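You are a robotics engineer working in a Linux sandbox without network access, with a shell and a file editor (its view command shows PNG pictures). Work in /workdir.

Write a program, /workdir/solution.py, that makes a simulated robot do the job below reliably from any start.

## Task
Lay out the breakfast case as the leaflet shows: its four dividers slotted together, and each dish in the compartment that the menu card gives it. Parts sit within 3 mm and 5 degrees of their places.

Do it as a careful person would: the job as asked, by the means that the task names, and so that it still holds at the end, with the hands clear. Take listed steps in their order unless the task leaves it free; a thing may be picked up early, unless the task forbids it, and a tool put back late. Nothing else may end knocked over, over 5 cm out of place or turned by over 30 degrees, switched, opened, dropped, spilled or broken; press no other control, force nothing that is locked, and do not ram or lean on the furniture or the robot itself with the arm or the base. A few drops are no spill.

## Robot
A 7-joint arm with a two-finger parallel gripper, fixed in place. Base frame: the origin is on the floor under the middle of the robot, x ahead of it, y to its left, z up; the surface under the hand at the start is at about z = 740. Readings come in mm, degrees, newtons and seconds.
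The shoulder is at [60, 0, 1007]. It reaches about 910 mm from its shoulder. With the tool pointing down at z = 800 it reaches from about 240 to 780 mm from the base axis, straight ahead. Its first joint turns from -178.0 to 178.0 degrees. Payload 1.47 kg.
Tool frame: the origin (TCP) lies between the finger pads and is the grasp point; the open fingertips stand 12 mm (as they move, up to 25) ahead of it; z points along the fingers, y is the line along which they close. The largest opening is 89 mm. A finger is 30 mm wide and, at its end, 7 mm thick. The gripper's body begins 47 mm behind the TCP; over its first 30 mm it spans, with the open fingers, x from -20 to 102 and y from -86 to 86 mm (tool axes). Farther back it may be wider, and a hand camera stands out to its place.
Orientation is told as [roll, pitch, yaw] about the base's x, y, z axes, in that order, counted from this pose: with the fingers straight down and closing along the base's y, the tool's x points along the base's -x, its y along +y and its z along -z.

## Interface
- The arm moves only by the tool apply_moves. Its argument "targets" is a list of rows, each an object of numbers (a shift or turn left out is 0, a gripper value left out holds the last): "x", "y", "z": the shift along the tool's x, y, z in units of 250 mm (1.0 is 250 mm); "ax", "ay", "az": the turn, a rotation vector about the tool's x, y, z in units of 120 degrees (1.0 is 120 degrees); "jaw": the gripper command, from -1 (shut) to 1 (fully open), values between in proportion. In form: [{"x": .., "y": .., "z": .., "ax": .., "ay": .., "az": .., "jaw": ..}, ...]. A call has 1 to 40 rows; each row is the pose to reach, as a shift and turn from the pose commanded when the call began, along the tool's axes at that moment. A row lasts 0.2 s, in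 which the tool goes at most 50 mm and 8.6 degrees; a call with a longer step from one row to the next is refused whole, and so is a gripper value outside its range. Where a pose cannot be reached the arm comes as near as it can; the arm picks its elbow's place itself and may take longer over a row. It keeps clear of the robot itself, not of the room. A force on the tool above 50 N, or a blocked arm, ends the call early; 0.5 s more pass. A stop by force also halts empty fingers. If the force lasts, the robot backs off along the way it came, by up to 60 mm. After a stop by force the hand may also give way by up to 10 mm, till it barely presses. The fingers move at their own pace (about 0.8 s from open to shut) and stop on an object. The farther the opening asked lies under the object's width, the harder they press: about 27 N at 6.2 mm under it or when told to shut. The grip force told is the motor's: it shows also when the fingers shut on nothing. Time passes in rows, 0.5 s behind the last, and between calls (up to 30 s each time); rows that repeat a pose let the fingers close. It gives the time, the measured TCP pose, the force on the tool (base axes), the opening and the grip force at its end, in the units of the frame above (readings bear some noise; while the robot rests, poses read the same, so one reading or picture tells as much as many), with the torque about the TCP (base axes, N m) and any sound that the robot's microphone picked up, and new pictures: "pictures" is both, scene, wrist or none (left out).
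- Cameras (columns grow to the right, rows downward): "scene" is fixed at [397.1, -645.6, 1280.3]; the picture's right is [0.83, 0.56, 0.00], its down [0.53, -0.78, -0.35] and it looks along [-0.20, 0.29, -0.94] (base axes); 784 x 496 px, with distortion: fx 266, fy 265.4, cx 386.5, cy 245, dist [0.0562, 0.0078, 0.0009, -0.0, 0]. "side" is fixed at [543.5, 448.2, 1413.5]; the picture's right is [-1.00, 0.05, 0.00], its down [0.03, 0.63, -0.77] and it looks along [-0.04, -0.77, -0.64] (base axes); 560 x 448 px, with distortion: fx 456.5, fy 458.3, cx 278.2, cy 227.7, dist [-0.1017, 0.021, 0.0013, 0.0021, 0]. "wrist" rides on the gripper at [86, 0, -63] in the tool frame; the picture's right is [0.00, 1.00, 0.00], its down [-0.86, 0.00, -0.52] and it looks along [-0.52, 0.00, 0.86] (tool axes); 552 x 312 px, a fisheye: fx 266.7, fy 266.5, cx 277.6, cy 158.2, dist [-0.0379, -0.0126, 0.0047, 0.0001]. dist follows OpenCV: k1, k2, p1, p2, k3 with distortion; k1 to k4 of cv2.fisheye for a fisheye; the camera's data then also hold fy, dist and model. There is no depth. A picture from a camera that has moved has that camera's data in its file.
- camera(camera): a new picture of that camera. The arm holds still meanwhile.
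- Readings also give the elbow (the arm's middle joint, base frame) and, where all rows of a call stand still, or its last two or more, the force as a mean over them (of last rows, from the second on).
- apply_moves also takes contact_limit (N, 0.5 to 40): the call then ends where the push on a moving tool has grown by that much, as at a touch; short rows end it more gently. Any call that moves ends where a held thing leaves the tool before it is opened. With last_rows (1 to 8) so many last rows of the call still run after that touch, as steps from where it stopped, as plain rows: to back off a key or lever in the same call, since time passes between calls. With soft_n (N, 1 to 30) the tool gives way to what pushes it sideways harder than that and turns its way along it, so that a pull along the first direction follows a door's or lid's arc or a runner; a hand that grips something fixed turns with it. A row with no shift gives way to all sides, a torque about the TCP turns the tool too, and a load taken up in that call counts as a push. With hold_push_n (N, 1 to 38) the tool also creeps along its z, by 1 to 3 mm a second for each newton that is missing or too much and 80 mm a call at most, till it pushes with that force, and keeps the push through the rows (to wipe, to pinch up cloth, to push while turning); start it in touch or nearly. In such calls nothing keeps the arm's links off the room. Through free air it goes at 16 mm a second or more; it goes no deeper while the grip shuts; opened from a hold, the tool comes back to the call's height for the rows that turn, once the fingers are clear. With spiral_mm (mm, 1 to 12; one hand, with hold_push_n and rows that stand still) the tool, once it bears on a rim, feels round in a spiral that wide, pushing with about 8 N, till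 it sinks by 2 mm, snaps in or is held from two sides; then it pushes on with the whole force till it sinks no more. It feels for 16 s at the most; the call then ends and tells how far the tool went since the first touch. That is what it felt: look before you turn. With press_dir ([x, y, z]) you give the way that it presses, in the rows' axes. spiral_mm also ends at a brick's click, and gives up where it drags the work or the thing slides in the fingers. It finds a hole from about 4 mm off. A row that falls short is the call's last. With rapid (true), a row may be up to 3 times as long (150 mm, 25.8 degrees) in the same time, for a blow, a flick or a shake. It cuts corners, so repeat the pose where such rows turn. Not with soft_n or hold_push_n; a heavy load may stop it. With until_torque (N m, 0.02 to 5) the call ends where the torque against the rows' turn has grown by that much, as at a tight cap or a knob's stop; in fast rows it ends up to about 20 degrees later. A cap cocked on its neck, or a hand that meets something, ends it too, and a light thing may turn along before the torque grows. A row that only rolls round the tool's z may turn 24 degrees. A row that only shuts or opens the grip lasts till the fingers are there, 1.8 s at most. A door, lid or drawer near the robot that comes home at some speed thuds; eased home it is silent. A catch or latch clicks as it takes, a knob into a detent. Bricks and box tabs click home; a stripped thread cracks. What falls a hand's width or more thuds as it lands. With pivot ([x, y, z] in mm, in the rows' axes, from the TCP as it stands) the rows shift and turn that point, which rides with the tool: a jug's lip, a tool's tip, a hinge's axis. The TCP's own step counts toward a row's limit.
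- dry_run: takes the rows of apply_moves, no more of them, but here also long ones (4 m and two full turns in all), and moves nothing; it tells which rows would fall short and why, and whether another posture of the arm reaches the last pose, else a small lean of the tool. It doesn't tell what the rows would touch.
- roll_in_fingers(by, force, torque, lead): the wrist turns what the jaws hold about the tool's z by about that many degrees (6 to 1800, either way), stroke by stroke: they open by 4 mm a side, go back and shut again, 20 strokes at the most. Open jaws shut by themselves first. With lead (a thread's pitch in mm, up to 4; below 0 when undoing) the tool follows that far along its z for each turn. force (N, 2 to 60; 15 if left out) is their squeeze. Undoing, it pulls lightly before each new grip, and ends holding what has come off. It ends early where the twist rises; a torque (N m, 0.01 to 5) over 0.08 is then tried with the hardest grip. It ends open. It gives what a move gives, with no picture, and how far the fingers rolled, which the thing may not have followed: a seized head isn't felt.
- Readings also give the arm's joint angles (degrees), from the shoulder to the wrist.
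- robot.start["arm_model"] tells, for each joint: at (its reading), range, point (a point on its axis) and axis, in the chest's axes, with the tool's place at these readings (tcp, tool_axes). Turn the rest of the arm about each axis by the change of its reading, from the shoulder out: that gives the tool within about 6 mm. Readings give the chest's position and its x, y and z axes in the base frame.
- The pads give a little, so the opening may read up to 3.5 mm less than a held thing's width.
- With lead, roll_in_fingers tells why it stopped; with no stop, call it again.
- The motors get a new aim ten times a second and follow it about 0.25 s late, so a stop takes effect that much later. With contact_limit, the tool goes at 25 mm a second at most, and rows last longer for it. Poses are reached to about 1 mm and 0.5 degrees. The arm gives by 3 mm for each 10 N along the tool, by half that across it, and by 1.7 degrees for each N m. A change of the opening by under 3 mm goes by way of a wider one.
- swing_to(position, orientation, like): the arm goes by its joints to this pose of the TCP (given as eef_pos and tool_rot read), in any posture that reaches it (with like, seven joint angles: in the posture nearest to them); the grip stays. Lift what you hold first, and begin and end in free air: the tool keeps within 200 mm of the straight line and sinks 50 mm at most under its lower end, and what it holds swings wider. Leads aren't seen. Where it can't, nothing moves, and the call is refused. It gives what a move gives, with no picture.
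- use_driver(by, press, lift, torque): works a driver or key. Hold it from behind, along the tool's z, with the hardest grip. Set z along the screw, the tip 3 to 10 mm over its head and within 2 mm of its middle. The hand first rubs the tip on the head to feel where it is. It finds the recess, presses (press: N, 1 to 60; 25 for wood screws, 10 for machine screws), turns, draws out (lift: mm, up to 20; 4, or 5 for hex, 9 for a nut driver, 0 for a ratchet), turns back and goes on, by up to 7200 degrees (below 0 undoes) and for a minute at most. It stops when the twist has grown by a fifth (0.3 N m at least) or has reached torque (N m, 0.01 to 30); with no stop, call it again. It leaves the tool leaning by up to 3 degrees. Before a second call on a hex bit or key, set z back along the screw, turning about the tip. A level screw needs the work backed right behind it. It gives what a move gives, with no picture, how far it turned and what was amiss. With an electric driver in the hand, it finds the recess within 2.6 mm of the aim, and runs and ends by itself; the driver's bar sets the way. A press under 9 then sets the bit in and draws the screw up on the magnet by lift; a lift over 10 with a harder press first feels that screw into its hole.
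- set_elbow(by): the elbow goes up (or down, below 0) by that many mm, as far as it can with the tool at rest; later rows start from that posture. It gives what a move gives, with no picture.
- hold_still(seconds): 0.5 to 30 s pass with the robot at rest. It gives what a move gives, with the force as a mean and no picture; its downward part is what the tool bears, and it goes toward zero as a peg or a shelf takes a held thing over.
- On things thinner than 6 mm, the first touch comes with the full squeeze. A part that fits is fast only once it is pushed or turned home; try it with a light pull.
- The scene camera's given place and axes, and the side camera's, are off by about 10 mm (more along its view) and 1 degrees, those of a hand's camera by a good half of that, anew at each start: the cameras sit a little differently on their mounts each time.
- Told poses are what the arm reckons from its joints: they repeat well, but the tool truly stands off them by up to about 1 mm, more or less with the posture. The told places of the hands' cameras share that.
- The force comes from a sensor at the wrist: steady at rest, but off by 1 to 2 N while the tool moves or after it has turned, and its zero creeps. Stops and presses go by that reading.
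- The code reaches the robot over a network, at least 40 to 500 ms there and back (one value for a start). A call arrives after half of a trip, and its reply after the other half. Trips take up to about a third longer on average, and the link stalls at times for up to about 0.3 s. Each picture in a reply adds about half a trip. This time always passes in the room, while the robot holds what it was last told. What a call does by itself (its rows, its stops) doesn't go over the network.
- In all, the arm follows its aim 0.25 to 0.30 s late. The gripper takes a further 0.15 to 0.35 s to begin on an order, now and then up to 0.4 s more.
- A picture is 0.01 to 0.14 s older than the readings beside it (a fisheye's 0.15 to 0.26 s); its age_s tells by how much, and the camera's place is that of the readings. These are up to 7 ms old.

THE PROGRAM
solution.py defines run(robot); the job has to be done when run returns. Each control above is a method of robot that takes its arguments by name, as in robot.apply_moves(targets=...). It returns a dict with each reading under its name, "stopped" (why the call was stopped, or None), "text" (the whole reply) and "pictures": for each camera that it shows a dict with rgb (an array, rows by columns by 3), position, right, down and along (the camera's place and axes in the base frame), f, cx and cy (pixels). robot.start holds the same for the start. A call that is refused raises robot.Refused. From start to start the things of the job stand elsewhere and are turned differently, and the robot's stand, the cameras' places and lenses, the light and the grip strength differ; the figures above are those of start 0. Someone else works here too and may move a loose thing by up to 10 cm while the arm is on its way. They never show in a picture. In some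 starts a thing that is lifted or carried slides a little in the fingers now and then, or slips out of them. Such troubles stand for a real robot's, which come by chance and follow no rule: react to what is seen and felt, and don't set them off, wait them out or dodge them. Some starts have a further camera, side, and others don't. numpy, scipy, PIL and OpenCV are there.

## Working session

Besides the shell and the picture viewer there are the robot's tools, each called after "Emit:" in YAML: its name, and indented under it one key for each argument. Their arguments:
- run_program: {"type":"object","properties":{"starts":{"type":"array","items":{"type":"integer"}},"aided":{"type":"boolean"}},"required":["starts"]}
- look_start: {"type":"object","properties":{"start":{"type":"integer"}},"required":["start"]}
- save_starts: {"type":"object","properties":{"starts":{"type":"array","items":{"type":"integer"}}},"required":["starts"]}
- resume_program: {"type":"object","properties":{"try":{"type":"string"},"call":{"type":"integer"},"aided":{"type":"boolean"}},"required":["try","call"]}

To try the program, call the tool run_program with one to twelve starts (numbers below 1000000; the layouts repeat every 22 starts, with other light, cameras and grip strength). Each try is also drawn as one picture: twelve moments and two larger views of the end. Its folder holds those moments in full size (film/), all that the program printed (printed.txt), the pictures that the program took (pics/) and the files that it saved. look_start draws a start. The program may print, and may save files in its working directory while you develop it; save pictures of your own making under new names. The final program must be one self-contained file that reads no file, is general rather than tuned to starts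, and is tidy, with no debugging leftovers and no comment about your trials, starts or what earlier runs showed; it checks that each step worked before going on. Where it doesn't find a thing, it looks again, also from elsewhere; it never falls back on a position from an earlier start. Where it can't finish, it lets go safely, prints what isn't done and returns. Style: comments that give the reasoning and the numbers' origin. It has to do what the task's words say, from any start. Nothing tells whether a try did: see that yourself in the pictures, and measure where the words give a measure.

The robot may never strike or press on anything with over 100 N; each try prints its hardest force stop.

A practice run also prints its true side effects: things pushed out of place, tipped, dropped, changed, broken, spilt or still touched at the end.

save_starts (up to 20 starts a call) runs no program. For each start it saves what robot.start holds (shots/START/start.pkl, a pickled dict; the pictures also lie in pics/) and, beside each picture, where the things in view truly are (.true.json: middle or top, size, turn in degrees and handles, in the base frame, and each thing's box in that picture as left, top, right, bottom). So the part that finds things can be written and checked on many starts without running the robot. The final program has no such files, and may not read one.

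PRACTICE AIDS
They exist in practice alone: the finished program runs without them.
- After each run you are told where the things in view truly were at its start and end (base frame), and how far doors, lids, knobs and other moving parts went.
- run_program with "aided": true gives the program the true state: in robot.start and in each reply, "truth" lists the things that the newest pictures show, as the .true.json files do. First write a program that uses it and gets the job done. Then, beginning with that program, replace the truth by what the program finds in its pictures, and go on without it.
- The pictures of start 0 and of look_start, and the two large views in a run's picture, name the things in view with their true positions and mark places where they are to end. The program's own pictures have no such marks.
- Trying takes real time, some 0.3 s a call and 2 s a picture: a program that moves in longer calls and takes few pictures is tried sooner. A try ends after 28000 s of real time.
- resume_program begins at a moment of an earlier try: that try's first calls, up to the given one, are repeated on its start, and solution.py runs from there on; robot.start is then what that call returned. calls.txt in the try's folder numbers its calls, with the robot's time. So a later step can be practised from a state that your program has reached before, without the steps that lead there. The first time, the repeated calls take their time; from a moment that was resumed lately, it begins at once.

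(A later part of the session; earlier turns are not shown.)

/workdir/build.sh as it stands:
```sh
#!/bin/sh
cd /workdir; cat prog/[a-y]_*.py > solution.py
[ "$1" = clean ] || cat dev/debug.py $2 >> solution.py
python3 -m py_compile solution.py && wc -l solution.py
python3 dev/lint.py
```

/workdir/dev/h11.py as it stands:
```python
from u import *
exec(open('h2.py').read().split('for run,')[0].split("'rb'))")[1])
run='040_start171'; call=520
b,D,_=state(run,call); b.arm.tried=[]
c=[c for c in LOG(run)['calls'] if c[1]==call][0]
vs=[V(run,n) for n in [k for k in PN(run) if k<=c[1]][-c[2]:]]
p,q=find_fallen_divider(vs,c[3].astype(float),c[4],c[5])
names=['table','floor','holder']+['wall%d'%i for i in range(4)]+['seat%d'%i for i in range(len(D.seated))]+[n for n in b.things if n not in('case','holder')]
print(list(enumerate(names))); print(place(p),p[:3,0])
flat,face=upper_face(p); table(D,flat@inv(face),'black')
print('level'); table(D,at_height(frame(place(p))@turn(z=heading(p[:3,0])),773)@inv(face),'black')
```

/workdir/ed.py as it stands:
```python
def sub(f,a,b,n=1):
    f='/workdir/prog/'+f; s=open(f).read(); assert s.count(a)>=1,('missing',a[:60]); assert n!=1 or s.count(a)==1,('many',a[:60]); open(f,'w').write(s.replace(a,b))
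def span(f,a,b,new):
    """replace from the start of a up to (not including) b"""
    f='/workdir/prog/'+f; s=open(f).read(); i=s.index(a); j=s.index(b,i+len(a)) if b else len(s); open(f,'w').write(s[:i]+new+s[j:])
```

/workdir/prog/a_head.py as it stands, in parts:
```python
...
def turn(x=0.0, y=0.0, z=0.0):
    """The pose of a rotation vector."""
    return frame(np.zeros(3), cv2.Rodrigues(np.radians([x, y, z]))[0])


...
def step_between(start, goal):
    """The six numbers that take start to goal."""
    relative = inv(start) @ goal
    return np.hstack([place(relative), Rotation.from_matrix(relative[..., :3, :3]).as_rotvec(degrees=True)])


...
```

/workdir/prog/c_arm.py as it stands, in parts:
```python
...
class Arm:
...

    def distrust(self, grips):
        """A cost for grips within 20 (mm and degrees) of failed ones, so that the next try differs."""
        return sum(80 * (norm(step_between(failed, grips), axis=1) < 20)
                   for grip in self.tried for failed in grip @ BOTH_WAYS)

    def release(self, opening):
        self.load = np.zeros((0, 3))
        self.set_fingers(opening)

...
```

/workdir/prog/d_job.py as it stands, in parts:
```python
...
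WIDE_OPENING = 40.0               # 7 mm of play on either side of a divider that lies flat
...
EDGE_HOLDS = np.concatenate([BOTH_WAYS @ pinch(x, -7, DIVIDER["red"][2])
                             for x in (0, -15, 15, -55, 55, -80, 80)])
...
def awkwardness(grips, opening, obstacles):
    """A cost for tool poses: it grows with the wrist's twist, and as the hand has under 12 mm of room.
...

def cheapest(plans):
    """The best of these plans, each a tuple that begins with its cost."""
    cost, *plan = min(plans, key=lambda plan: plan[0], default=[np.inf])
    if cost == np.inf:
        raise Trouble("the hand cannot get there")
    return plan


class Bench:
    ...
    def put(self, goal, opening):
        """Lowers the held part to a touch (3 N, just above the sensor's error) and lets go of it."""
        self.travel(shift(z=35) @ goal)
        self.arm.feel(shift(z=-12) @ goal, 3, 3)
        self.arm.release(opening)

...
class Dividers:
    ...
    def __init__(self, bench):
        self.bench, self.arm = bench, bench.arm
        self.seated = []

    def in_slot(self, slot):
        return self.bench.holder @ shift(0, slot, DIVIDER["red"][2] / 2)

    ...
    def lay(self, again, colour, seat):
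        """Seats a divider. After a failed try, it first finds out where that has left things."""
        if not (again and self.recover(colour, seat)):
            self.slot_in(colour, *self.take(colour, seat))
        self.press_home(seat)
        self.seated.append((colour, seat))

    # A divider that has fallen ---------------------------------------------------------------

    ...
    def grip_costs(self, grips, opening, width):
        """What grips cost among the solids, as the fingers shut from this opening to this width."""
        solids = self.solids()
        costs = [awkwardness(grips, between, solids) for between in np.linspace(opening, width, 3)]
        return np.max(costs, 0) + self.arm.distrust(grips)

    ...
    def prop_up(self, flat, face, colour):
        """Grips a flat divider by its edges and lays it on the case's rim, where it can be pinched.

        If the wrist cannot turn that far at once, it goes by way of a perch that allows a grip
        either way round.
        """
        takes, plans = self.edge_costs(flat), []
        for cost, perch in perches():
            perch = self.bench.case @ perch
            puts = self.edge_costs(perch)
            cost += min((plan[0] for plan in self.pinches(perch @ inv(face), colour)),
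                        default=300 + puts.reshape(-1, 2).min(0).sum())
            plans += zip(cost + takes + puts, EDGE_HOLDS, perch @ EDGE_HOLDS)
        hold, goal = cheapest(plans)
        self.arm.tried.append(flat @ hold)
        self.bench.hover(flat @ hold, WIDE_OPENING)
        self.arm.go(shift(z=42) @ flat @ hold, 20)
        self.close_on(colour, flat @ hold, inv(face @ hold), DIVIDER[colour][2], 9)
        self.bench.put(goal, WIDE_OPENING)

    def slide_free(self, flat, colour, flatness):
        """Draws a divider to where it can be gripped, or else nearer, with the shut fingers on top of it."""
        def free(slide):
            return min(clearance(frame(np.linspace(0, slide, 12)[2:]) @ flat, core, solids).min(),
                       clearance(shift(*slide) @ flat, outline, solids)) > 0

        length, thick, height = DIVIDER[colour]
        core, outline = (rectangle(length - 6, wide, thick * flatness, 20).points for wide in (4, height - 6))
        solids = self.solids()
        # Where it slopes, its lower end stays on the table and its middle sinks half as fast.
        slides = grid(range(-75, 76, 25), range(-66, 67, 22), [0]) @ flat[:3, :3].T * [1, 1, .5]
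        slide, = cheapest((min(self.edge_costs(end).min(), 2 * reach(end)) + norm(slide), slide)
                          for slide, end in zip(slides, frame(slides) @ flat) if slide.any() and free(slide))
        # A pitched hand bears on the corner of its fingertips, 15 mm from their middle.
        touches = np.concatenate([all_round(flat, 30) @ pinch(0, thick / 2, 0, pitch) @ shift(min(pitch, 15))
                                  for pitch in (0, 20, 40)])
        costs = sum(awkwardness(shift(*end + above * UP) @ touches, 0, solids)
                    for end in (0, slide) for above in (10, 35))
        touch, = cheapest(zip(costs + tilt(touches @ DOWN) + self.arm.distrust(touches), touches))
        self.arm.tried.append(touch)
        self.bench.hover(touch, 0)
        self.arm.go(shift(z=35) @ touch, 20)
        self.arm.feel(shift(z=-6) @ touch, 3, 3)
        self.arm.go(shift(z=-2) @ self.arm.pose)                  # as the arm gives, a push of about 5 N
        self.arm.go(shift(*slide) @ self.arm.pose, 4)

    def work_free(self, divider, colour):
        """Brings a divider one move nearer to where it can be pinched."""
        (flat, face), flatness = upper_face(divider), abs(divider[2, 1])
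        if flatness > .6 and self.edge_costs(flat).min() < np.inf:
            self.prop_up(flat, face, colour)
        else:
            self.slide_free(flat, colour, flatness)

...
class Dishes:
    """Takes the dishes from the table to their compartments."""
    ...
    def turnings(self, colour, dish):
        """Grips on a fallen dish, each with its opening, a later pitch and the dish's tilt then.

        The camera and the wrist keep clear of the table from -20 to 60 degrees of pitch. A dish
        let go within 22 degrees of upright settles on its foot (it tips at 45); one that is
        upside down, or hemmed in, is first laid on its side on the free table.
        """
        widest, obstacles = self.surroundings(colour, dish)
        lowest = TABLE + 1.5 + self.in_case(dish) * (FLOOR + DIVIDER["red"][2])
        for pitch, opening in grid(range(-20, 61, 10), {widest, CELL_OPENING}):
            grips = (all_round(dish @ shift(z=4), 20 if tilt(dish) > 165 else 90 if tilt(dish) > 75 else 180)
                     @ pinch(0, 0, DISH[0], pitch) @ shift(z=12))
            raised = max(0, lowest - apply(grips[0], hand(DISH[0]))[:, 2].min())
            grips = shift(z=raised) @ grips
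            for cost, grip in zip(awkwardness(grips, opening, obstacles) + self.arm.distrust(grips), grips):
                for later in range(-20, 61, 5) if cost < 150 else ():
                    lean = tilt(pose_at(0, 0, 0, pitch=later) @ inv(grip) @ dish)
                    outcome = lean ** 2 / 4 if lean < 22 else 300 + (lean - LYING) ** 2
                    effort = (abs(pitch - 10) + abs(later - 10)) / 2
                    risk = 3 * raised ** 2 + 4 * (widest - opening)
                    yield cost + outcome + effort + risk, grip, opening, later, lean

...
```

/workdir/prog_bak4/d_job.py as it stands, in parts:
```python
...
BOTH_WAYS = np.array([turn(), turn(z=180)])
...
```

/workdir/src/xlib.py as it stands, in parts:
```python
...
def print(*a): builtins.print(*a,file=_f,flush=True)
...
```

```bash
cd /workdir; python3 - <<'E'
from ed import *
span('c_arm.py','    def distrust(self, grips):','    def release(self','')
sub('d_job.py','''def cheapest(plans):''','''def distrust(poses, failures):
    """A cost for poses within 20 (mm and degrees) of failed ones, so that the next try differs."""
    return sum(80 * (norm(step_between(failed, poses), axis=-1) < 20)
               for failure in failures for failed in failure @ BOTH_WAYS)


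def cheapest(plans):''')
sub('d_job.py','np.max(costs, 0) + self.arm.distrust(grips)','np.max(costs, 0) + distrust(grips, self.arm.tried)')
sub('d_job.py','self.arm.distrust(touches)','distrust(touches, self.arm.tried)')
sub('d_job.py','''            for cost, grip in zip(awkwardness(grips, opening, obstacles) + self.arm.distrust(grips), grips):
''','''            costs = awkwardness(grips, opening, obstacles) + distrust(grips, self.arm.tried)
            for cost, grip in zip(costs, grips):
''')
sub('d_job.py','''        self.seated = []

''','''        self.seated = []
        self.perched = []                                         # where the present one has been propped

''')
sub('d_job.py','''        self.seated.append((colour, seat))
''','''        self.seated.append((colour, seat))
        self.perched = []
''')
sub('d_job.py','''            plans += zip(cost + takes + puts, EDGE_HOLDS, perch @ EDGE_HOLDS)
        hold, goal = cheapest(plans)
''','''            plans += zip(cost + takes + puts + distrust(perch, self.perched), EDGE_HOLDS, perch @ EDGE_HOLDS)
        hold, goal = cheapest(plans)
''')
sub('d_job.py','''        self.bench.put(goal, WIDE_OPENING)
''','''        self.bench.put(goal, WIDE_OPENING)
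        self.perched.append(goal @ inv(hold))
''')
E
./build.sh clean; cd dev; cat >> h11.py <<'E'
print('--- dry planning')
b.hover=lambda *a:None; b.arm.go=lambda *a:None; D.close_on=lambda *a:None; b.arm.feel=lambda *a:False
b.put=lambda g,o:None
for k in range(4):
    D.work_free(flat@inv(face),'black'); b.arm.tried=[]; print(step_between(b.case,D.perched[-1]).round())
D.slide_free(flat,'black',1.0); D.slide_free(flat,'black',1.0); print('slide ok',len(b.arm.tried))
Ds=Dishes(b); dish=b.things['pink'][0]@turn(y=87); print(min(p[0] for p in Ds.turnings('pink',dish)))
E
python3 h11.py | sed -n '/dry/,$p'
```

```text
1705 solution.py
--- dry planning
[ 85. -76.  18.   0.   0.  90.]
[ 85. -76.  18.   0.   0. 144.]
[-85.  76.  18.   0.   0. -18.]
[ 85. -76.  18.   0.   0.  90.]
slide ok 2
107.38100341876157
```

```bash
cd /workdir; cp solution.py solution_v041.py; rm -rf prog_bak6; cp -r prog prog_bak6; grep -nE "truth|open\(|pickle|development|practice|print\(" solution.py
```

```text
1675:            print(f"{name}: {trouble}")
1705:    print("Not done: " + ", ".join(undone) if undone else "The breakfast case is laid out.")
```

Emit:
run_program:
  starts: [246,247,248,249,250,251,252,253,254,255,256,257]

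```text
start 246: the program ran to its end; ended at 466 s after 270 calls; force stops 0; side effects: none; picture: runs/041_start246/film.png
truly, at the start (base frame, mm): black lacquer breakfast case middle [634.0, 109.0, 755.0], turned -88.0 degrees; long red divider middle [579.0, 398.0, 761.0], turned -74.0 degrees; short black divider middle [679.0, 427.0, 761.0], turned -74.0 degrees; long red divider middle [629.0, 412.0, 761.0], turned -74.0 degrees; short black divider middle [729.0, 441.0, 761.0], turned -74.0 degrees; brown dish middle [616.0, -233.0, 762.0], turned 140.0 degrees; white dish middle [527.0, -117.0, 762.0], turned -71.0 degrees; teal dish middle [392.0, 14.0, 762.0], turned 166.0 degrees; yellow dish middle [628.0, -143.0, 762.0], turned -55.0 degrees; blue dish middle [382.0, 174.0, 762.0], turned 16.0 degrees; pink dish middle [434.0, -129.0, 762.0], turned -103.0 degrees; purple dish middle [421.0, -216.0, 762.0], turned 169.0 degrees; orange dish middle [468.0, -28.0, 762.0], turned -86.0 degrees; green dish middle [569.0, -326.0, 762.0], turned 57.0 degrees
truly, at the end (base frame, mm): black lacquer breakfast case middle [634.0, 109.0, 755.0], turned -88.0 degrees; long red divider middle [667.0, 110.0, 761.0], turned -88.0 degrees; short black divider middle [634.0, 74.0, 761.0], turned -178.0 degrees; long red divider middle [601.0, 108.0, 761.0], turned -88.0 degrees; short black divider middle [633.0, 145.0, 761.0], turned -178.0 degrees; brown dish middle [565.0, 178.0, 770.0], turned 128.0 degrees; white dish middle [568.0, 107.0, 770.0], turned -95.0 degrees; teal dish middle [570.0, 36.0, 770.0], turned 173.0 degrees; yellow dish middle [631.0, 180.0, 770.0], turned -79.0 degrees; blue dish middle [633.0, 108.0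, 770.0], turned -50.0 degrees; pink dish middle [637.0, 37.0, 770.0], turned -78.0 degrees; purple dish middle [698.0, 183.0, 770.0], turned -113.0 degrees; orange dish middle [700.0, 111.0, 770.0], turned -32.0 degrees; green dish middle [703.0, 39.0, 770.0], turned 93.0 degrees; leaflet middle [893.0, 124.0, 873.0], turned -94.0 degrees; divider holder middle [653.0, 419.0, 748.0], turned -74.0 degrees
The breakfast case is laid out.

start 247: the program ran to its end; ended at 525 s after 273 calls; force stops 0; side effects: none; picture: runs/041_start247/film.png
truly, at the start (base frame, mm): black lacquer breakfast case middle [620.0, 235.0, 755.0], turned 178.0 degrees; long red divider middle [529.0, 508.0, 761.0], turned -91.0 degrees; short black divider middle [633.0, 505.0, 761.0], turned -91.0 degrees; long red divider middle [581.0, 506.0, 761.0], turned -91.0 degrees; short black divider middle [685.0, 504.0, 761.0], turned -91.0 degrees; brown dish middle [604.0, -128.0, 762.0], turned -106.0 degrees; white dish middle [580.0, -222.0, 762.0], turned 144.0 degrees; teal dish middle [400.0, 48.0, 762.0], turned -42.0 degrees; yellow dish middle [722.0, -41.0, 762.0], turned -1.0 degrees; blue dish middle [416.0, 246.0, 762.0], turned -150.0 degrees; pink dish middle [353.0, -53.0, 762.0], turned 109.0 degrees; purple dish middle [380.0, -166.0, 762.0], turned -65.0 degrees; orange dish middle [706.0, 60.0, 762.0], turned 31.0 degrees; green dish middle [577.0, 60.0, 762.0], turned -147.0 degrees; divider holder middle [607.0, 506.0, 748.0], turned -91.0 degrees; leaflet middle [872.0, 230.0, 873.0], turned -90.0 degrees
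truly, at the end (base frame, mm): black lacquer breakfast case middle [620.0, 235.0, 755.0], turned 178.0 degrees; long red divider middle [622.0, 268.0, 761.0], turned 178.0 degrees; short black divider middle [657.0, 233.0, 761.0], turned -92.0 degrees; long red divider middle [620.0, 202.0, 761.0], turned 178.0 degrees; short black divider middle [585.0, 236.0, 761.0], turned -92.0 degrees; brown dish middle [546.0, 172.0, 770.0], turned -50.0 degrees; white dish middle [618.0, 169.0, 770.0], turned 114.0 degrees; teal dish middle [690.0, 167.0, 770.0], turned 7.0 degrees; yellow dish middle [549.0, 237.0, 770.0], turned 41.0 degrees; blue dish middle [621.0, 235.0, 770.0], turned -138.0 degrees; pink dish middle [693.0, 233.0, 770.0], turned 175.0 degrees; purple dish middle [552.0, 304.0, 770.0], turned -5.0 degrees; orange dish middle [623.0, 301.0, 770.0], turned 55.0 degrees; green dish middle [694.0, 297.0, 770.0], turned -129.0 degrees; leaflet middle [872.0, 230.0, 873.0], turned -90.0 degrees; divider holder middle [607.0, 506.0, 748.0], turned -91.0 degrees
The breakfast case is laid out.

start 248: the program ran to its end; ended at 463 s after 266 calls; force stops 0; side effects: none; picture: runs/041_start248/film.png
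truly, at the start (base frame, mm): black lacquer breakfast case middle [441.0, 127.0, 755.0], turned -82.0 degrees; long red divider middle [519.0, 468.0, 761.0], turned -115.0 degrees; short black divider middle [613.0, 423.0, 761.0], turned -115.0 degrees; long red divider middle [566.0, 445.0, 761.0], turned -115.0 degrees; short black divider middle [660.0, 401.0, 761.0], turned -115.0 degrees; brown dish middle [567.0, -151.0, 762.0], turned -141.0 degrees; white dish middle [592.0, -243.0, 762.0], turned 117.0 degrees; teal dish middle [695.0, 152.0, 762.0], turned 113.0 degrees; yellow dish middle [705.0, -151.0, 762.0], turned 27.0 degrees; blue dish middle [698.0, 254.0, 762.0], turned -54.0 degrees; pink dish middle [496.0, -302.0, 762.0], turned -40.0 degrees; purple dish middle [345.0, -58.0, 762.0], turned 165.0 degrees; orange dish middle [689.0, 63.0, 762.0], turned 26.0 degrees; green dish middle [634.0, -55.0, 762.0], turned 63.0 degrees
truly, at the end (base frame, mm): black lacquer breakfast case middle [441.0, 127.0, 755.0], turned -82.0 degrees; long red divider middle [473.0, 132.0, 761.0], turned -82.0 degrees; short black divider middle [446.0, 92.0, 761.0], turned -172.0 degrees; long red divider middle [408.0, 123.0, 761.0], turned -82.0 degrees; short black divider middle [435.0, 163.0, 761.0], turned -172.0 degrees; brown dish middle [366.0, 189.0, 770.0], turned -153.0 degrees; white dish middle [377.0, 118.0, 770.0], turned -171.0 degrees; teal dish middle [387.0, 46.0, 770.0], turned 107.0 degrees; yellow dish middle [431.0, 198.0, 770.0], turned 87.0 degrees; blue dish middle [442.0, 128.0, 770.0], turned -30.0 degrees; pink dish middle [453.0, 56.0, 770.0], turned 2.0 degrees; purple dish middle [497.0, 209.0, 770.0], turned -129.0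 degrees; orange dish middle [507.0, 138.0, 770.0], turned 74.0 degrees; green dish middle [517.0, 66.0, 770.0], turned 75.0 degrees; divider holder middle [589.0, 434.0, 748.0], turned -115.0 degrees
The breakfast case is laid out.

start 249: the program ran to its end; ended at 453 s after 269 calls; force stops 0; side effects: none; picture: runs/041_start249/film.png
truly, at the start (base frame, mm): black lacquer breakfast case middle [612.0, 241.0, 755.0], turned -86.0 degrees; long red divider middle [510.0, 547.0, 761.0], turned -115.0 degrees; short black divider middle [604.0, 503.0, 761.0], turned -115.0 degrees; long red divider middle [557.0, 525.0, 761.0], turned -115.0 degrees; short black divider middle [651.0, 481.0, 761.0], turned -115.0 degrees; brown dish middle [301.0, 2.0, 762.0], turned -8.0 degrees; white dish middle [710.0, 8.0, 762.0], turned 140.0 degrees; teal dish middle [416.0, 67.0, 762.0], turned -65.0 degrees; yellow dish middle [713.0, -98.0, 762.0], turned -111.0 degrees; blue dish middle [562.0, 63.0, 762.0], turned 55.0 degrees; pink dish middle [450.0, 181.0, 762.0], turned 149.0 degrees; purple dish middle [439.0, -28.0, 762.0], turned 96.0 degrees; orange dish middle [663.0, -255.0, 762.0], turned -63.0 degrees; green dish middle [565.0, -137.0, 762.0], turned -116.0 degrees
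truly, at the end (base frame, mm): black lacquer breakfast case middle [612.0, 241.0, 755.0], turned -86.0 degrees; long red divider middle [645.0, 243.0, 761.0], turned -86.0 degrees; short black divider middle [615.0, 205.0, 761.0], turned -176.0 degrees; long red divider middle [579.0, 239.0, 761.0], turned -86.0 degrees; short black divider middle [610.0, 277.0, 761.0], turned -176.0 degrees; brown dish middle [542.0, 307.0, 770.0], turned -44.0 degrees; white dish middle [547.0, 235.0, 770.0], turned 104.0 degrees; teal dish middle [552.0, 164.0, 770.0], turned -59.0 degrees; yellow dish middle [607.0, 312.0, 770.0], turned -141.0 degrees; blue dish middle [613.0, 241.0, 770.0], turned 91.0 degrees; pink dish middle [618.0, 169.0, 770.0], turned 143.0 degrees; purple dish middle [674.0, 317.0, 770.0], turned 149.0 degrees; orange dish middle [679.0, 245.0, 770.0], turned 9.0 degrees; green dish middle [684.0, 173.0, 770.0], turned -80.0 degrees; divider holder middle [580.0, 514.0, 748.0], turned -115.0 degrees; leaflet middle [916.0, 281.0, 873.0], turned -92.0 degrees
The breakfast case is laid out.

start 250: the program ran to its end; ended at 490 s after 265 calls; force stops 0; side effects: none; picture: runs/041_start250/film.png
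truly, at the start (base frame, mm): black lacquer breakfast case middle [505.0, 65.0, 755.0], turned 93.0 degrees; long red divider middle [571.0, 323.0, 761.0], turned -85.0 degrees; short black divider middle [675.0, 332.0, 761.0], turned -85.0 degrees; long red divider middle [623.0, 328.0, 761.0], turned -85.0 degrees; short black divider middle [726.0, 336.0, 761.0], turned -85.0 degrees; brown dish middle [590.0, -223.0, 762.0], turned -85.0 degrees; white dish middle [709.0, -215.0, 762.0], turned -121.0 degrees; teal dish middle [414.0, 303.0, 762.0], turned -155.0 degrees; yellow dish middle [527.0, -364.0, 762.0], turned -107.0 degrees; blue dish middle [786.0, -15.0, 762.0], turned 86.0 degrees; pink dish middle [676.0, -322.0, 762.0], turned -156.0 degrees; purple dish middle [490.0, -162.0, 762.0], turned -11.0 degrees; orange dish middle [685.0, 4.0, 762.0], turned 38.0 degrees; green dish middle [610.0, -104.0, 762.0], turned 23.0 degrees
truly, at the end (base frame, mm): black lacquer breakfast case middle [505.0, 65.0, 755.0], turned 93.0 degrees; long red divider middle [538.0, 68.0, 761.0], turned -87.0 degrees; short black divider middle [507.0, 30.0, 761.0], turned -177.0 degrees; long red divider middle [472.0, 64.0, 761.0], turned -87.0 degrees; short black divider middle [503.0, 102.0, 761.0], turned -177.0 degrees; brown dish middle [436.0, 133.0, 770.0], turned -20.0 degrees; white dish middle [439.0, 61.0, 770.0], turned -138.0 degrees; teal dish middle [443.0, -10.0, 770.0], turned 164.0 degrees; yellow dish middle [502.0, 137.0, 770.0], turned -29.0 degrees; blue dish middle [506.0, 65.0, 770.0], turned -124.0 degrees; pink dish middle [509.0, -7.0, 770.0], turned -126.0 degrees; purple dish middle [567.0, 141.0, 770.0], turned 56.0 degrees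; orange dish middle [571.0, 69.0, 770.0], turned 86.0 degrees; green dish middle [574.0, -3.0, 770.0], turned 34.0 degrees; divider holder middle [649.0, 330.0, 748.0], turned -85.0 degrees
The breakfast case is laid out.

start 251: the program ran to its end; ended at 478 s after 270 calls; force stops 0; side effects: none; picture: runs/041_start251/film.png
truly, at the start (base frame, mm): black lacquer breakfast case middle [572.0, -394.0, 755.0], turned -137.0 degrees; long red divider middle [736.0, -133.0, 761.0], turned -167.0 degrees; short black divider middle [759.0, -235.0, 761.0], turned -167.0 degrees; long red divider middle [747.0, -184.0, 761.0], turned -167.0 degrees; short black divider middle [771.0, -285.0, 761.0], turned -167.0 degrees; brown dish middle [147.0, -457.0, 762.0], turned -177.0 degrees; white dish middle [229.0, -326.0, 762.0], turned 53.0 degrees; teal dish middle [444.0, -632.0, 762.0], turned 142.0 degrees; yellow dish middle [339.0, -679.0, 762.0], turned 53.0 degrees; blue dish middle [373.0, -462.0, 762.0], turned -70.0 degrees; pink dish middle [336.0, -536.0, 762.0], turned 135.0 degrees; purple dish middle [191.0, -549.0, 762.0], turned 110.0 degrees; orange dish middle [433.0, -301.0, 762.0], turned 127.0 degrees; green dish middle [230.0, -638.0, 762.0], turned -68.0 degrees; divider holder middle [753.0, -209.0, 748.0], turned -167.0 degrees
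truly, at the end (base frame, mm): black lacquer breakfast case middle [572.0, -394.0, 755.0], turned -137.0 degrees; long red divider middle [595.0, -418.0, 761.0], turned -137.0 degrees; short black divider middle [546.0, -418.0, 761.0], turned 133.0 degrees; long red divider middle [550.0, -370.0, 761.0], turned -137.0 degrees; short black divider middle [599.0, -369.0, 761.0], turned 133.0 degrees; brown dish middle [581.0, -297.0, 770.0], turned 177.0 degrees; white dish middle [528.0, -346.0, 770.0], turned 107.0 degrees; teal dish middle [474.0, -395.0, 770.0], turned 159.0 degrees; yellow dish middle [625.0, -346.0, 770.0], turned 106.0 degrees; blue dish middle [572.0, -395.0, 770.0], turned -100.0 degrees; pink dish middle [520.0, -444.0, 770.0], turned 153.0 degrees; purple dish middle [670.0, -394.0, 770.0], turned -172.0 degrees; orange dish middle [617.0, -443.0, 770.0], turned 163.0 degrees; green dish middle [565.0, -492.0, 770.0], turned -38.0 degrees; divider holder middle [753.0, -209.0, 748.0], turned -167.0 degrees; leaflet middle [774.0, -531.0, 873.0], turned -135.0 degrees
The breakfast case is laid out.

start 252: the program ran to its end; ended at 582 s after 297 calls; force stops 0; side effects: none; picture: runs/041_start252/film.png
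truly, at the start (base frame, mm): black lacquer breakfast case middle [626.0, 84.0, 755.0], turned -82.0 degrees; long red divider middle [447.0, 367.0, 761.0], turned -91.0 degrees; short black divider middle [551.0, 366.0, 761.0], turned -91.0 degrees; long red divider middle [499.0, 367.0, 761.0], turned -91.0 degrees; short black divider middle [603.0, 366.0, 761.0], turned -91.0 degrees; brown dish middle [608.0, -270.0, 762.0], turned -92.0 degrees; white dish middle [688.0, -396.0, 762.0], turned 3.0 degrees; teal dish middle [388.0, -40.0, 762.0], turned 28.0 degrees; yellow dish middle [594.0, -405.0, 762.0], turned -175.0 degrees; blue dish middle [448.0, -138.0, 762.0], turned -152.0 degrees; pink dish middle [533.0, -215.0, 762.0], turned -161.0 degrees; purple dish middle [509.0, -297.0, 762.0], turned -164.0 degrees; orange dish middle [607.0, -119.0, 762.0], turned 29.0 degrees; green dish middle [722.0, -130.0, 762.0], turned 47.0 degrees
truly, at the end (base frame, mm): black lacquer breakfast case middle [626.0, 84.0, 755.0], turned -82.0 degrees; long red divider middle [658.0, 88.0, 761.0], turned -82.0 degrees; short black divider middle [631.0, 48.0, 761.0], turned -172.0 degrees; long red divider middle [593.0, 79.0, 761.0], turned -82.0 degrees; short black divider middle [621.0, 119.0, 761.0], turned -172.0 degrees; brown dish middle [551.0, 146.0, 770.0], turned -92.0 degrees; white dish middle [561.0, 76.0, 770.0], turned 178.0 degrees; teal dish middle [571.0, 4.0, 770.0], turned 34.0 degrees; yellow dish middle [616.0, 155.0, 770.0], turned -91.0 degrees; blue dish middle [626.0, 84.0, 770.0], turned -86.0 degrees; pink dish middle [636.0, 13.0, 770.0], turned -138.0 degrees; purple dish middle [682.0, 164.0, 770.0], turned -75.0 degrees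; orange dish middle [692.0, 91.0, 770.0], turned 9.0 degrees; green dish middle [701.0, 21.0, 770.0], turned 59.0 degrees; divider holder middle [525.0, 367.0, 748.0], turned -91.0 degrees; leaflet middle [866.0, 162.0, 873.0], turned -87.0 degrees
brown dish: it slipped out of the fingers
The breakfast case is laid out.

start 253: the program ran to its end; ended at 453 s after 269 calls; force stops 0; side effects: none; picture: runs/041_start253/film.png
truly, at the start (base frame, mm): black lacquer breakfast case middle [570.0, 56.0, 755.0], turned 179.0 degrees; long red divider middle [595.0, 325.0, 761.0], turned -113.0 degrees; short black divider middle [691.0, 285.0, 761.0], turned -113.0 degrees; long red divider middle [643.0, 305.0, 761.0], turned -113.0 degrees; short black divider middle [739.0, 265.0, 761.0], turned -113.0 degrees; brown dish middle [408.0, -246.0, 762.0], turned 106.0 degrees; white dish middle [709.0, -171.0, 762.0], turned -114.0 degrees; teal dish middle [502.0, -159.0, 762.0], turned -17.0 degrees; yellow dish middle [698.0, -415.0, 762.0], turned -58.0 degrees; blue dish middle [607.0, -279.0, 762.0], turned 72.0 degrees; pink dish middle [686.0, -329.0, 762.0], turned 174.0 degrees; purple dish middle [454.0, -329.0, 762.0], turned -19.0 degrees; orange dish middle [586.0, -105.0, 762.0], turned 9.0 degrees; green dish middle [625.0, -192.0, 762.0], turned -110.0 degrees
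truly, at the end (base frame, mm): black lacquer breakfast case middle [570.0, 56.0, 755.0], turned 179.0 degrees; long red divider middle [571.0, 89.0, 761.0], turned 179.0 degrees; short black divider middle [607.0, 56.0, 761.0], turned -91.0 degrees; long red divider middle [570.0, 23.0, 761.0], turned 179.0 degrees; short black divider middle [535.0, 56.0, 761.0], turned -91.0 degrees; brown dish middle [497.0, -8.0, 770.0], turned -170.0 degrees; white dish middle [569.0, -9.0, 770.0], turned -150.0 degrees; teal dish middle [641.0, -11.0, 770.0], turned -52.0 degrees; yellow dish middle [500.0, 57.0, 770.0], turned 104.0 degrees; blue dish middle [571.0, 57.0, 770.0], turned 150.0 degrees; pink dish middle [642.0, 56.0, 770.0], turned -102.0 degrees; purple dish middle [500.0, 124.0, 770.0], turned 41.0 degrees; orange dish middle [571.0, 123.0, 770.0], turned 45.0 degrees; green dish middle [643.0, 121.0, 770.0], turned -80.0 degrees; divider holder middle [667.0, 295.0, 748.0], turned -113.0 degrees; leaflet middle [914.0, 127.0, 873.0], turned -90.0 degrees
The breakfast case is laid out.

start 254: the program ran to its end; ended at 587 s after 291 calls; force stops 0; side effects: none; picture: runs/041_start254/film.png
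truly, at the start (base frame, mm): black lacquer breakfast case middle [617.0, 139.0, 755.0], turned 11.0 degrees; long red divider middle [499.0, 399.0, 761.0], turned -92.0 degrees; short black divider middle [603.0, 396.0, 761.0], turned -92.0 degrees; long red divider middle [551.0, 397.0, 761.0], turned -92.0 degrees; short black divider middle [655.0, 394.0, 761.0], turned -92.0 degrees; brown dish middle [581.0, -186.0, 762.0], turned -34.0 degrees; white dish middle [696.0, -72.0, 762.0], turned 95.0 degrees; teal dish middle [406.0, 189.0, 762.0], turned 25.0 degrees; yellow dish middle [711.0, -201.0, 762.0], turned -98.0 degrees; blue dish middle [662.0, -311.0, 762.0], turned 69.0 degrees; pink dish middle [612.0, -81.0, 762.0], turned -132.0 degrees; purple dish middle [383.0, -156.0, 762.0], turned -63.0 degrees; orange dish middle [489.0, -48.0, 762.0], turned -176.0 degrees; green dish middle [368.0, 12.0, 762.0], turned 155.0 degrees
truly, at the end (base frame, mm): black lacquer breakfast case middle [617.0, 139.0, 755.0], turned 11.0 degrees; long red divider middle [611.0, 171.0, 761.0], turned -169.0 degrees; short black divider middle [652.0, 146.0, 761.0], turned -80.0 degrees; long red divider middle [623.0, 106.0, 761.0], turned -169.0 degrees; short black divider middle [582.0, 132.0, 761.0], turned -80.0 degrees; brown dish middle [559.0, 62.0, 770.0], turned -58.0 degrees; white dish middle [630.0, 74.0, 770.0], turned 161.0 degrees; teal dish middle [700.0, 88.0, 770.0], turned -49.0 degrees; yellow dish middle [547.0, 126.0, 770.0], turned -24.0 degrees; blue dish middle [618.0, 140.0, 770.0], turned 159.0 degrees; pink dish middle [688.0, 153.0, 770.0], turned -60.0 degrees; purple dish middle [535.0, 191.0, 770.0], turned -15.0 degrees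; orange dish middle [605.0, 204.0, 770.0], turned -152.0 degrees; green dish middle [677.0, 218.0, 770.0], turned 173.0 degrees; divider holder middle [577.0, 396.0, 748.0], turned -92.0 degrees; leaflet middle [883.0, 179.0, 873.0], turned -92.0 degrees
yellow dish: it slipped out of the fingers
The breakfast case is laid out.

start 255: the program ran to its end; ended at 529 s after 271 calls; force stops 0; side effects: none; picture: runs/041_start255/film.png
truly, at the start (base frame, mm): black lacquer breakfast case middle [622.0, 131.0, 755.0], turned 95.0 degrees; long red divider middle [439.0, 361.0, 761.0], turned -90.0 degrees; short black divider middle [543.0, 361.0, 761.0], turned -90.0 degrees; long red divider middle [491.0, 361.0, 761.0], turned -90.0 degrees; short black divider middle [595.0, 362.0, 761.0], turned -90.0 degrees; brown dish middle [513.0, -291.0, 762.0], turned -54.0 degrees; white dish middle [662.0, -265.0, 762.0], turned 25.0 degrees; teal dish middle [508.0, -46.0, 762.0], turned -17.0 degrees; yellow dish middle [352.0, -189.0, 762.0], turned 172.0 degrees; blue dish middle [590.0, -58.0, 762.0], turned 70.0 degrees; pink dish middle [593.0, -159.0, 762.0], turned -177.0 degrees; purple dish middle [360.0, -96.0, 762.0], turned 161.0 degrees; orange dish middle [684.0, -79.0, 762.0], turned 166.0 degrees; green dish middle [410.0, 96.0, 762.0], turned 118.0 degrees; menu card middle [853.0, -186.0, 834.0], turned -95.0 degrees
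truly, at the end (base frame, mm): black lacquer breakfast case middle [622.0, 131.0, 755.0], turned 95.0 degrees; long red divider middle [654.0, 134.0, 761.0], turned -85.0 degrees; short black divider middle [625.0, 95.0, 761.0], turned -175.0 degrees; long red divider middle [589.0, 129.0, 761.0], turned -85.0 degrees; short black divider middle [619.0, 167.0, 761.0], turned -175.0 degrees; brown dish middle [551.0, 198.0, 770.0], turned 17.0 degrees; white dish middle [556.0, 126.0, 770.0], turned 13.0 degrees; teal dish middle [563.0, 54.0, 770.0], turned -5.0 degrees; yellow dish middle [616.0, 203.0, 770.0], turned 167.0 degrees; blue dish middle [622.0, 131.0, 770.0], turned 40.0 degrees; pink dish middle [627.0, 60.0, 770.0], turned -153.0 degrees; purple dish middle [683.0, 208.0, 770.0], turned -133.0 degrees; orange dish middle [688.0, 137.0, 770.0], turned -140.0 degrees; green dish middle [694.0, 65.0, 770.0], turned 106.0 degrees; leaflet middle [890.0, 167.0, 873.0], turned -94.0 degrees; divider holder middle [517.0, 361.0, 748.0], turned -90.0 degrees
The breakfast case is laid out.

start 256: the program ran to its end; ended at 477 s after 274 calls; force stops 0; side effects: none; picture: runs/041_start256/film.png
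truly, at the start (base frame, mm): black lacquer breakfast case middle [628.0, 119.0, 755.0], turned -1.0 degrees; long red divider middle [480.0, 382.0, 761.0], turned -67.0 degrees; short black divider middle [576.0, 421.0, 761.0], turned -67.0 degrees; long red divider middle [528.0, 402.0, 761.0], turned -67.0 degrees; short black divider middle [624.0, 441.0, 761.0], turned -67.0 degrees; brown dish middle [636.0, -92.0, 762.0], turned -76.0 degrees; white dish middle [404.0, -280.0, 762.0], turned -173.0 degrees; teal dish middle [718.0, -157.0, 762.0], turned -173.0 degrees; yellow dish middle [296.0, -94.0, 762.0], turned 162.0 degrees; blue dish middle [395.0, -99.0, 762.0], turned -68.0 degrees; pink dish middle [486.0, -64.0, 762.0], turned -30.0 degrees; purple dish middle [548.0, -212.0, 762.0], turned 122.0 degrees; orange dish middle [428.0, 118.0, 762.0], turned 43.0 degrees; green dish middle [680.0, -279.0, 762.0], turned 12.0 degrees; divider holder middle [552.0, 411.0, 748.0], turned -67.0 degrees
truly, at the end (base frame, mm): black lacquer breakfast case middle [628.0, 119.0, 755.0], turned -1.0 degrees; long red divider middle [629.0, 151.0, 761.0], turned 179.0 degrees; short black divider middle [664.0, 117.0, 761.0], turned -92.0 degrees; long red divider middle [627.0, 86.0, 761.0], turned 179.0 degrees; short black divider middle [592.0, 120.0, 761.0], turned -91.0 degrees; brown dish middle [554.0, 55.0, 770.0], turned -16.0 degrees; white dish middle [627.0, 54.0, 770.0], turned -83.0 degrees; teal dish middle [698.0, 53.0, 770.0], turned -107.0 degrees; yellow dish middle [557.0, 121.0, 770.0], turned -126.0 degrees; blue dish middle [628.0, 119.0, 770.0], turned -2.0 degrees; pink dish middle [700.0, 118.0, 770.0], turned 30.0 degrees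; purple dish middle [558.0, 187.0, 770.0], turned 164.0 degrees; orange dish middle [630.0, 185.0, 770.0], turned 43.0 degrees; green dish middle [702.0, 183.0, 770.0], turned 83.0 degrees; leaflet middle [854.0, 186.0, 873.0], turned -90.0 degrees; divider holder middle [552.0, 411.0, 748.0], turned -67.0 degrees
The breakfast case is laid out.

start 257: the program ran to its end; ended at 465 s after 272 calls; force stops 0; side effects: none; picture: runs/041_start257/film.png
truly, at the start (base frame, mm): black lacquer breakfast case middle [598.0, 115.0, 755.0], turned -84.0 degrees; long red divider middle [391.0, 361.0, 761.0], turned -72.0 degrees; short black divider middle [489.0, 394.0, 761.0], turned -72.0 degrees; long red divider middle [440.0, 378.0, 761.0], turned -72.0 degrees; short black divider middle [539.0, 411.0, 761.0], turned -72.0 degrees; brown dish middle [694.0, -242.0, 762.0], turned -116.0 degrees; white dish middle [595.0, -229.0, 762.0], turned 91.0 degrees; teal dish middle [423.0, 18.0, 762.0], turned -19.0 degrees; yellow dish middle [632.0, -83.0, 762.0], turned 18.0 degrees; blue dish middle [750.0, -66.0, 762.0], turned 124.0 degrees; pink dish middle [579.0, -331.0, 762.0], turned 77.0 degrees; purple dish middle [489.0, -216.0, 762.0], turned -139.0 degrees; orange dish middle [435.0, -77.0, 762.0], turned -15.0 degrees; green dish middle [430.0, 150.0, 762.0], turned 0.0 degrees
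truly, at the end (base frame, mm): black lacquer breakfast case middle [598.0, 115.0, 755.0], turned -84.0 degrees; long red divider middle [630.0, 119.0, 761.0], turned -84.0 degrees; short black divider middle [601.0, 79.0, 761.0], turned -174.0 degrees; long red divider middle [564.0, 112.0, 761.0], turned -84.0 degrees; short black divider middle [594.0, 151.0, 761.0], turned -174.0 degrees; brown dish middle [525.0, 180.0, 770.0], turned -127.0 degrees; white dish middle [533.0, 109.0, 770.0], turned 157.0 degrees; teal dish middle [539.0, 36.0, 770.0], turned -14.0 degrees; yellow dish middle [591.0, 186.0, 770.0], turned -12.0 degrees; blue dish middle [598.0, 114.0, 770.0], turned 88.0 degrees; pink dish middle [606.0, 44.0, 770.0], turned 113.0 degrees; purple dish middle [656.0, 194.0, 770.0], turned -67.0 degrees; orange dish middle [664.0, 122.0, 770.0], turned 51.0 degrees; green dish middle [671.0, 51.0, 770.0], turned -18.0 degrees; divider holder middle [465.0, 386.0, 748.0], turned -72.0 degrees; leaflet middle [910.0, 143.0, 873.0], turned -92.0 degrees
The breakfast case is laid out.
```

```bash
cd /workdir; cmp solution.py solution_v041.py && echo same; python3 - <<'E'
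s=open('dev/m024.py').read()
a=s.index('D={'); b=s.index('}\n',a)+2
new='''D={
246:((634,109,-88),[(667,110,-88),(634,74,-178),(601,108,-88),(633,145,-178)],[(565,178),(568,107),(570,36),(631,180),(633,108),(637,37),(698,183),(700,111),(703,39)]),
247:((620,235,178),[(622,268,178),(657,233,-92),(620,202,178),(585,236,-92)],[(546,172),(618,169),(690,167),(549,237),(621,235),(693,233),(552,304),(623,301),(694,297)]),
248:((441,127,-82),[(473,132,-82),(446,92,-172),(408,123,-82),(435,163,-172)],[(366,189),(377,118),(387,46),(431,198),(442,128),(453,56),(497,209),(507,138),(517,66)]),
249:((612,241,-86),[(645,243,-86),(615,205,-176),(579,239,-86),(610,277,-176)],[(542,307),(547,235),(552,164),(607,312),(613,241),(618,169),(674,317),(679,245),(684,173)]),
250:((505,65,93),[(538,68,-87),(507,30,-177),(472,64,-87),(503,102,-177)],[(436,133),(439,61),(443,-10),(502,137),(506,65),(509,-7),(567,141),(571,69),(574,-3)]),
251:((572,-394,-137),[(595,-418,-137),(546,-418,133),(550,-370,-137),(599,-369,133)],[(581,-297),(528,-346),(474,-395),(625,-346),(572,-395),(520,-444),(670,-394),(617,-443),(565,-492)]),
252:((626,84,-82),[(658,88,-82),(631,48,-172),(593,79,-82),(621,119,-172)],[(551,146),(561,76),(571,4),(616,155),(626,84),(636,13),(682,164),(692,91),(701,21)]),
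253:((570,56,179),[(571,89,179),(607,56,-91),(570,23,179),(535,56,-91)],[(497,-8),(569,-9),(641,-11),(500,57),(571,57),(642,56),(500,124),(571,123),(643,121)]),
254:((617,139,11),[(611,171,-169),(652,146,-80),(623,106,-169),(582,132,-80)],[(559,62),(630,74),(700,88),(547,126),(618,140),(688,153),(535,191),(605,204),(677,218)]),
255:((622,131,95),[(654,134,-85),(625,95,-175),(589,129,-85),(619,167,-175)],[(551,198),(556,126),(563,54),(616,203),(622,131),(627,60),(683,208),(688,137),(694,65)]),
256:((628,119,-1),[(629,151,179),(664,117,-92),(627,86,179),(592,120,-91)],[(554,55),(627,54),(698,53),(557,121),(628,119),(700,118),(558,187),(630,185),(702,183)]),
257:((598,115,-84),[(630,119,-84),(601,79,-174),(564,112,-84),(594,151,-174)],[(525,180),(533,109),(539,36),(591,186),(598,114),(606,44),(656,194),(664,122),(671,51)]),
}
'''
open('dev/m041.py','w').write(s[:a]+new+s[b:])
E
python3 dev/m041.py
```

```text
same
246 layout 4 case yaw -88 as given | dividers max 1.6 mm 0 deg | dishes max 1.4 mm
247 layout 5 case yaw 178 flipped | dividers max 1.3 mm 0 deg | dishes max 1.7 mm
248 layout 6 case yaw -82 as given | dividers max 1.0 mm 0 deg | dishes max 2.0 mm
249 layout 7 case yaw -86 as given | dividers max 0.5 mm 0 deg | dishes max 1.6 mm
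250 layout 8 case yaw 93 flipped | dividers max 1.3 mm 0 deg | dishes max 1.0 mm
251 layout 9 case yaw -137 as given | dividers max 0.8 mm 0 deg | dishes max 1.4 mm
252 layout 10 case yaw -82 as given | dividers max 0.9 mm 0 deg | dishes max 2.3 mm
253 layout 11 case yaw 179 flipped | dividers max 1.2 mm 0 deg | dishes max 2.0 mm
254 layout 12 case yaw 11 as given | dividers max 0.7 mm 1 deg | dishes max 2.0 mm
255 layout 13 case yaw 95 flipped | dividers max 0.9 mm 0 deg | dishes max 1.6 mm
256 layout 14 case yaw -1 as given | dividers max 1.4 mm 1 deg | dishes max 1.5 mm
257 layout 15 case yaw -84 as given | dividers max 1.3 mm 0 deg | dishes max 1.1 mm
```

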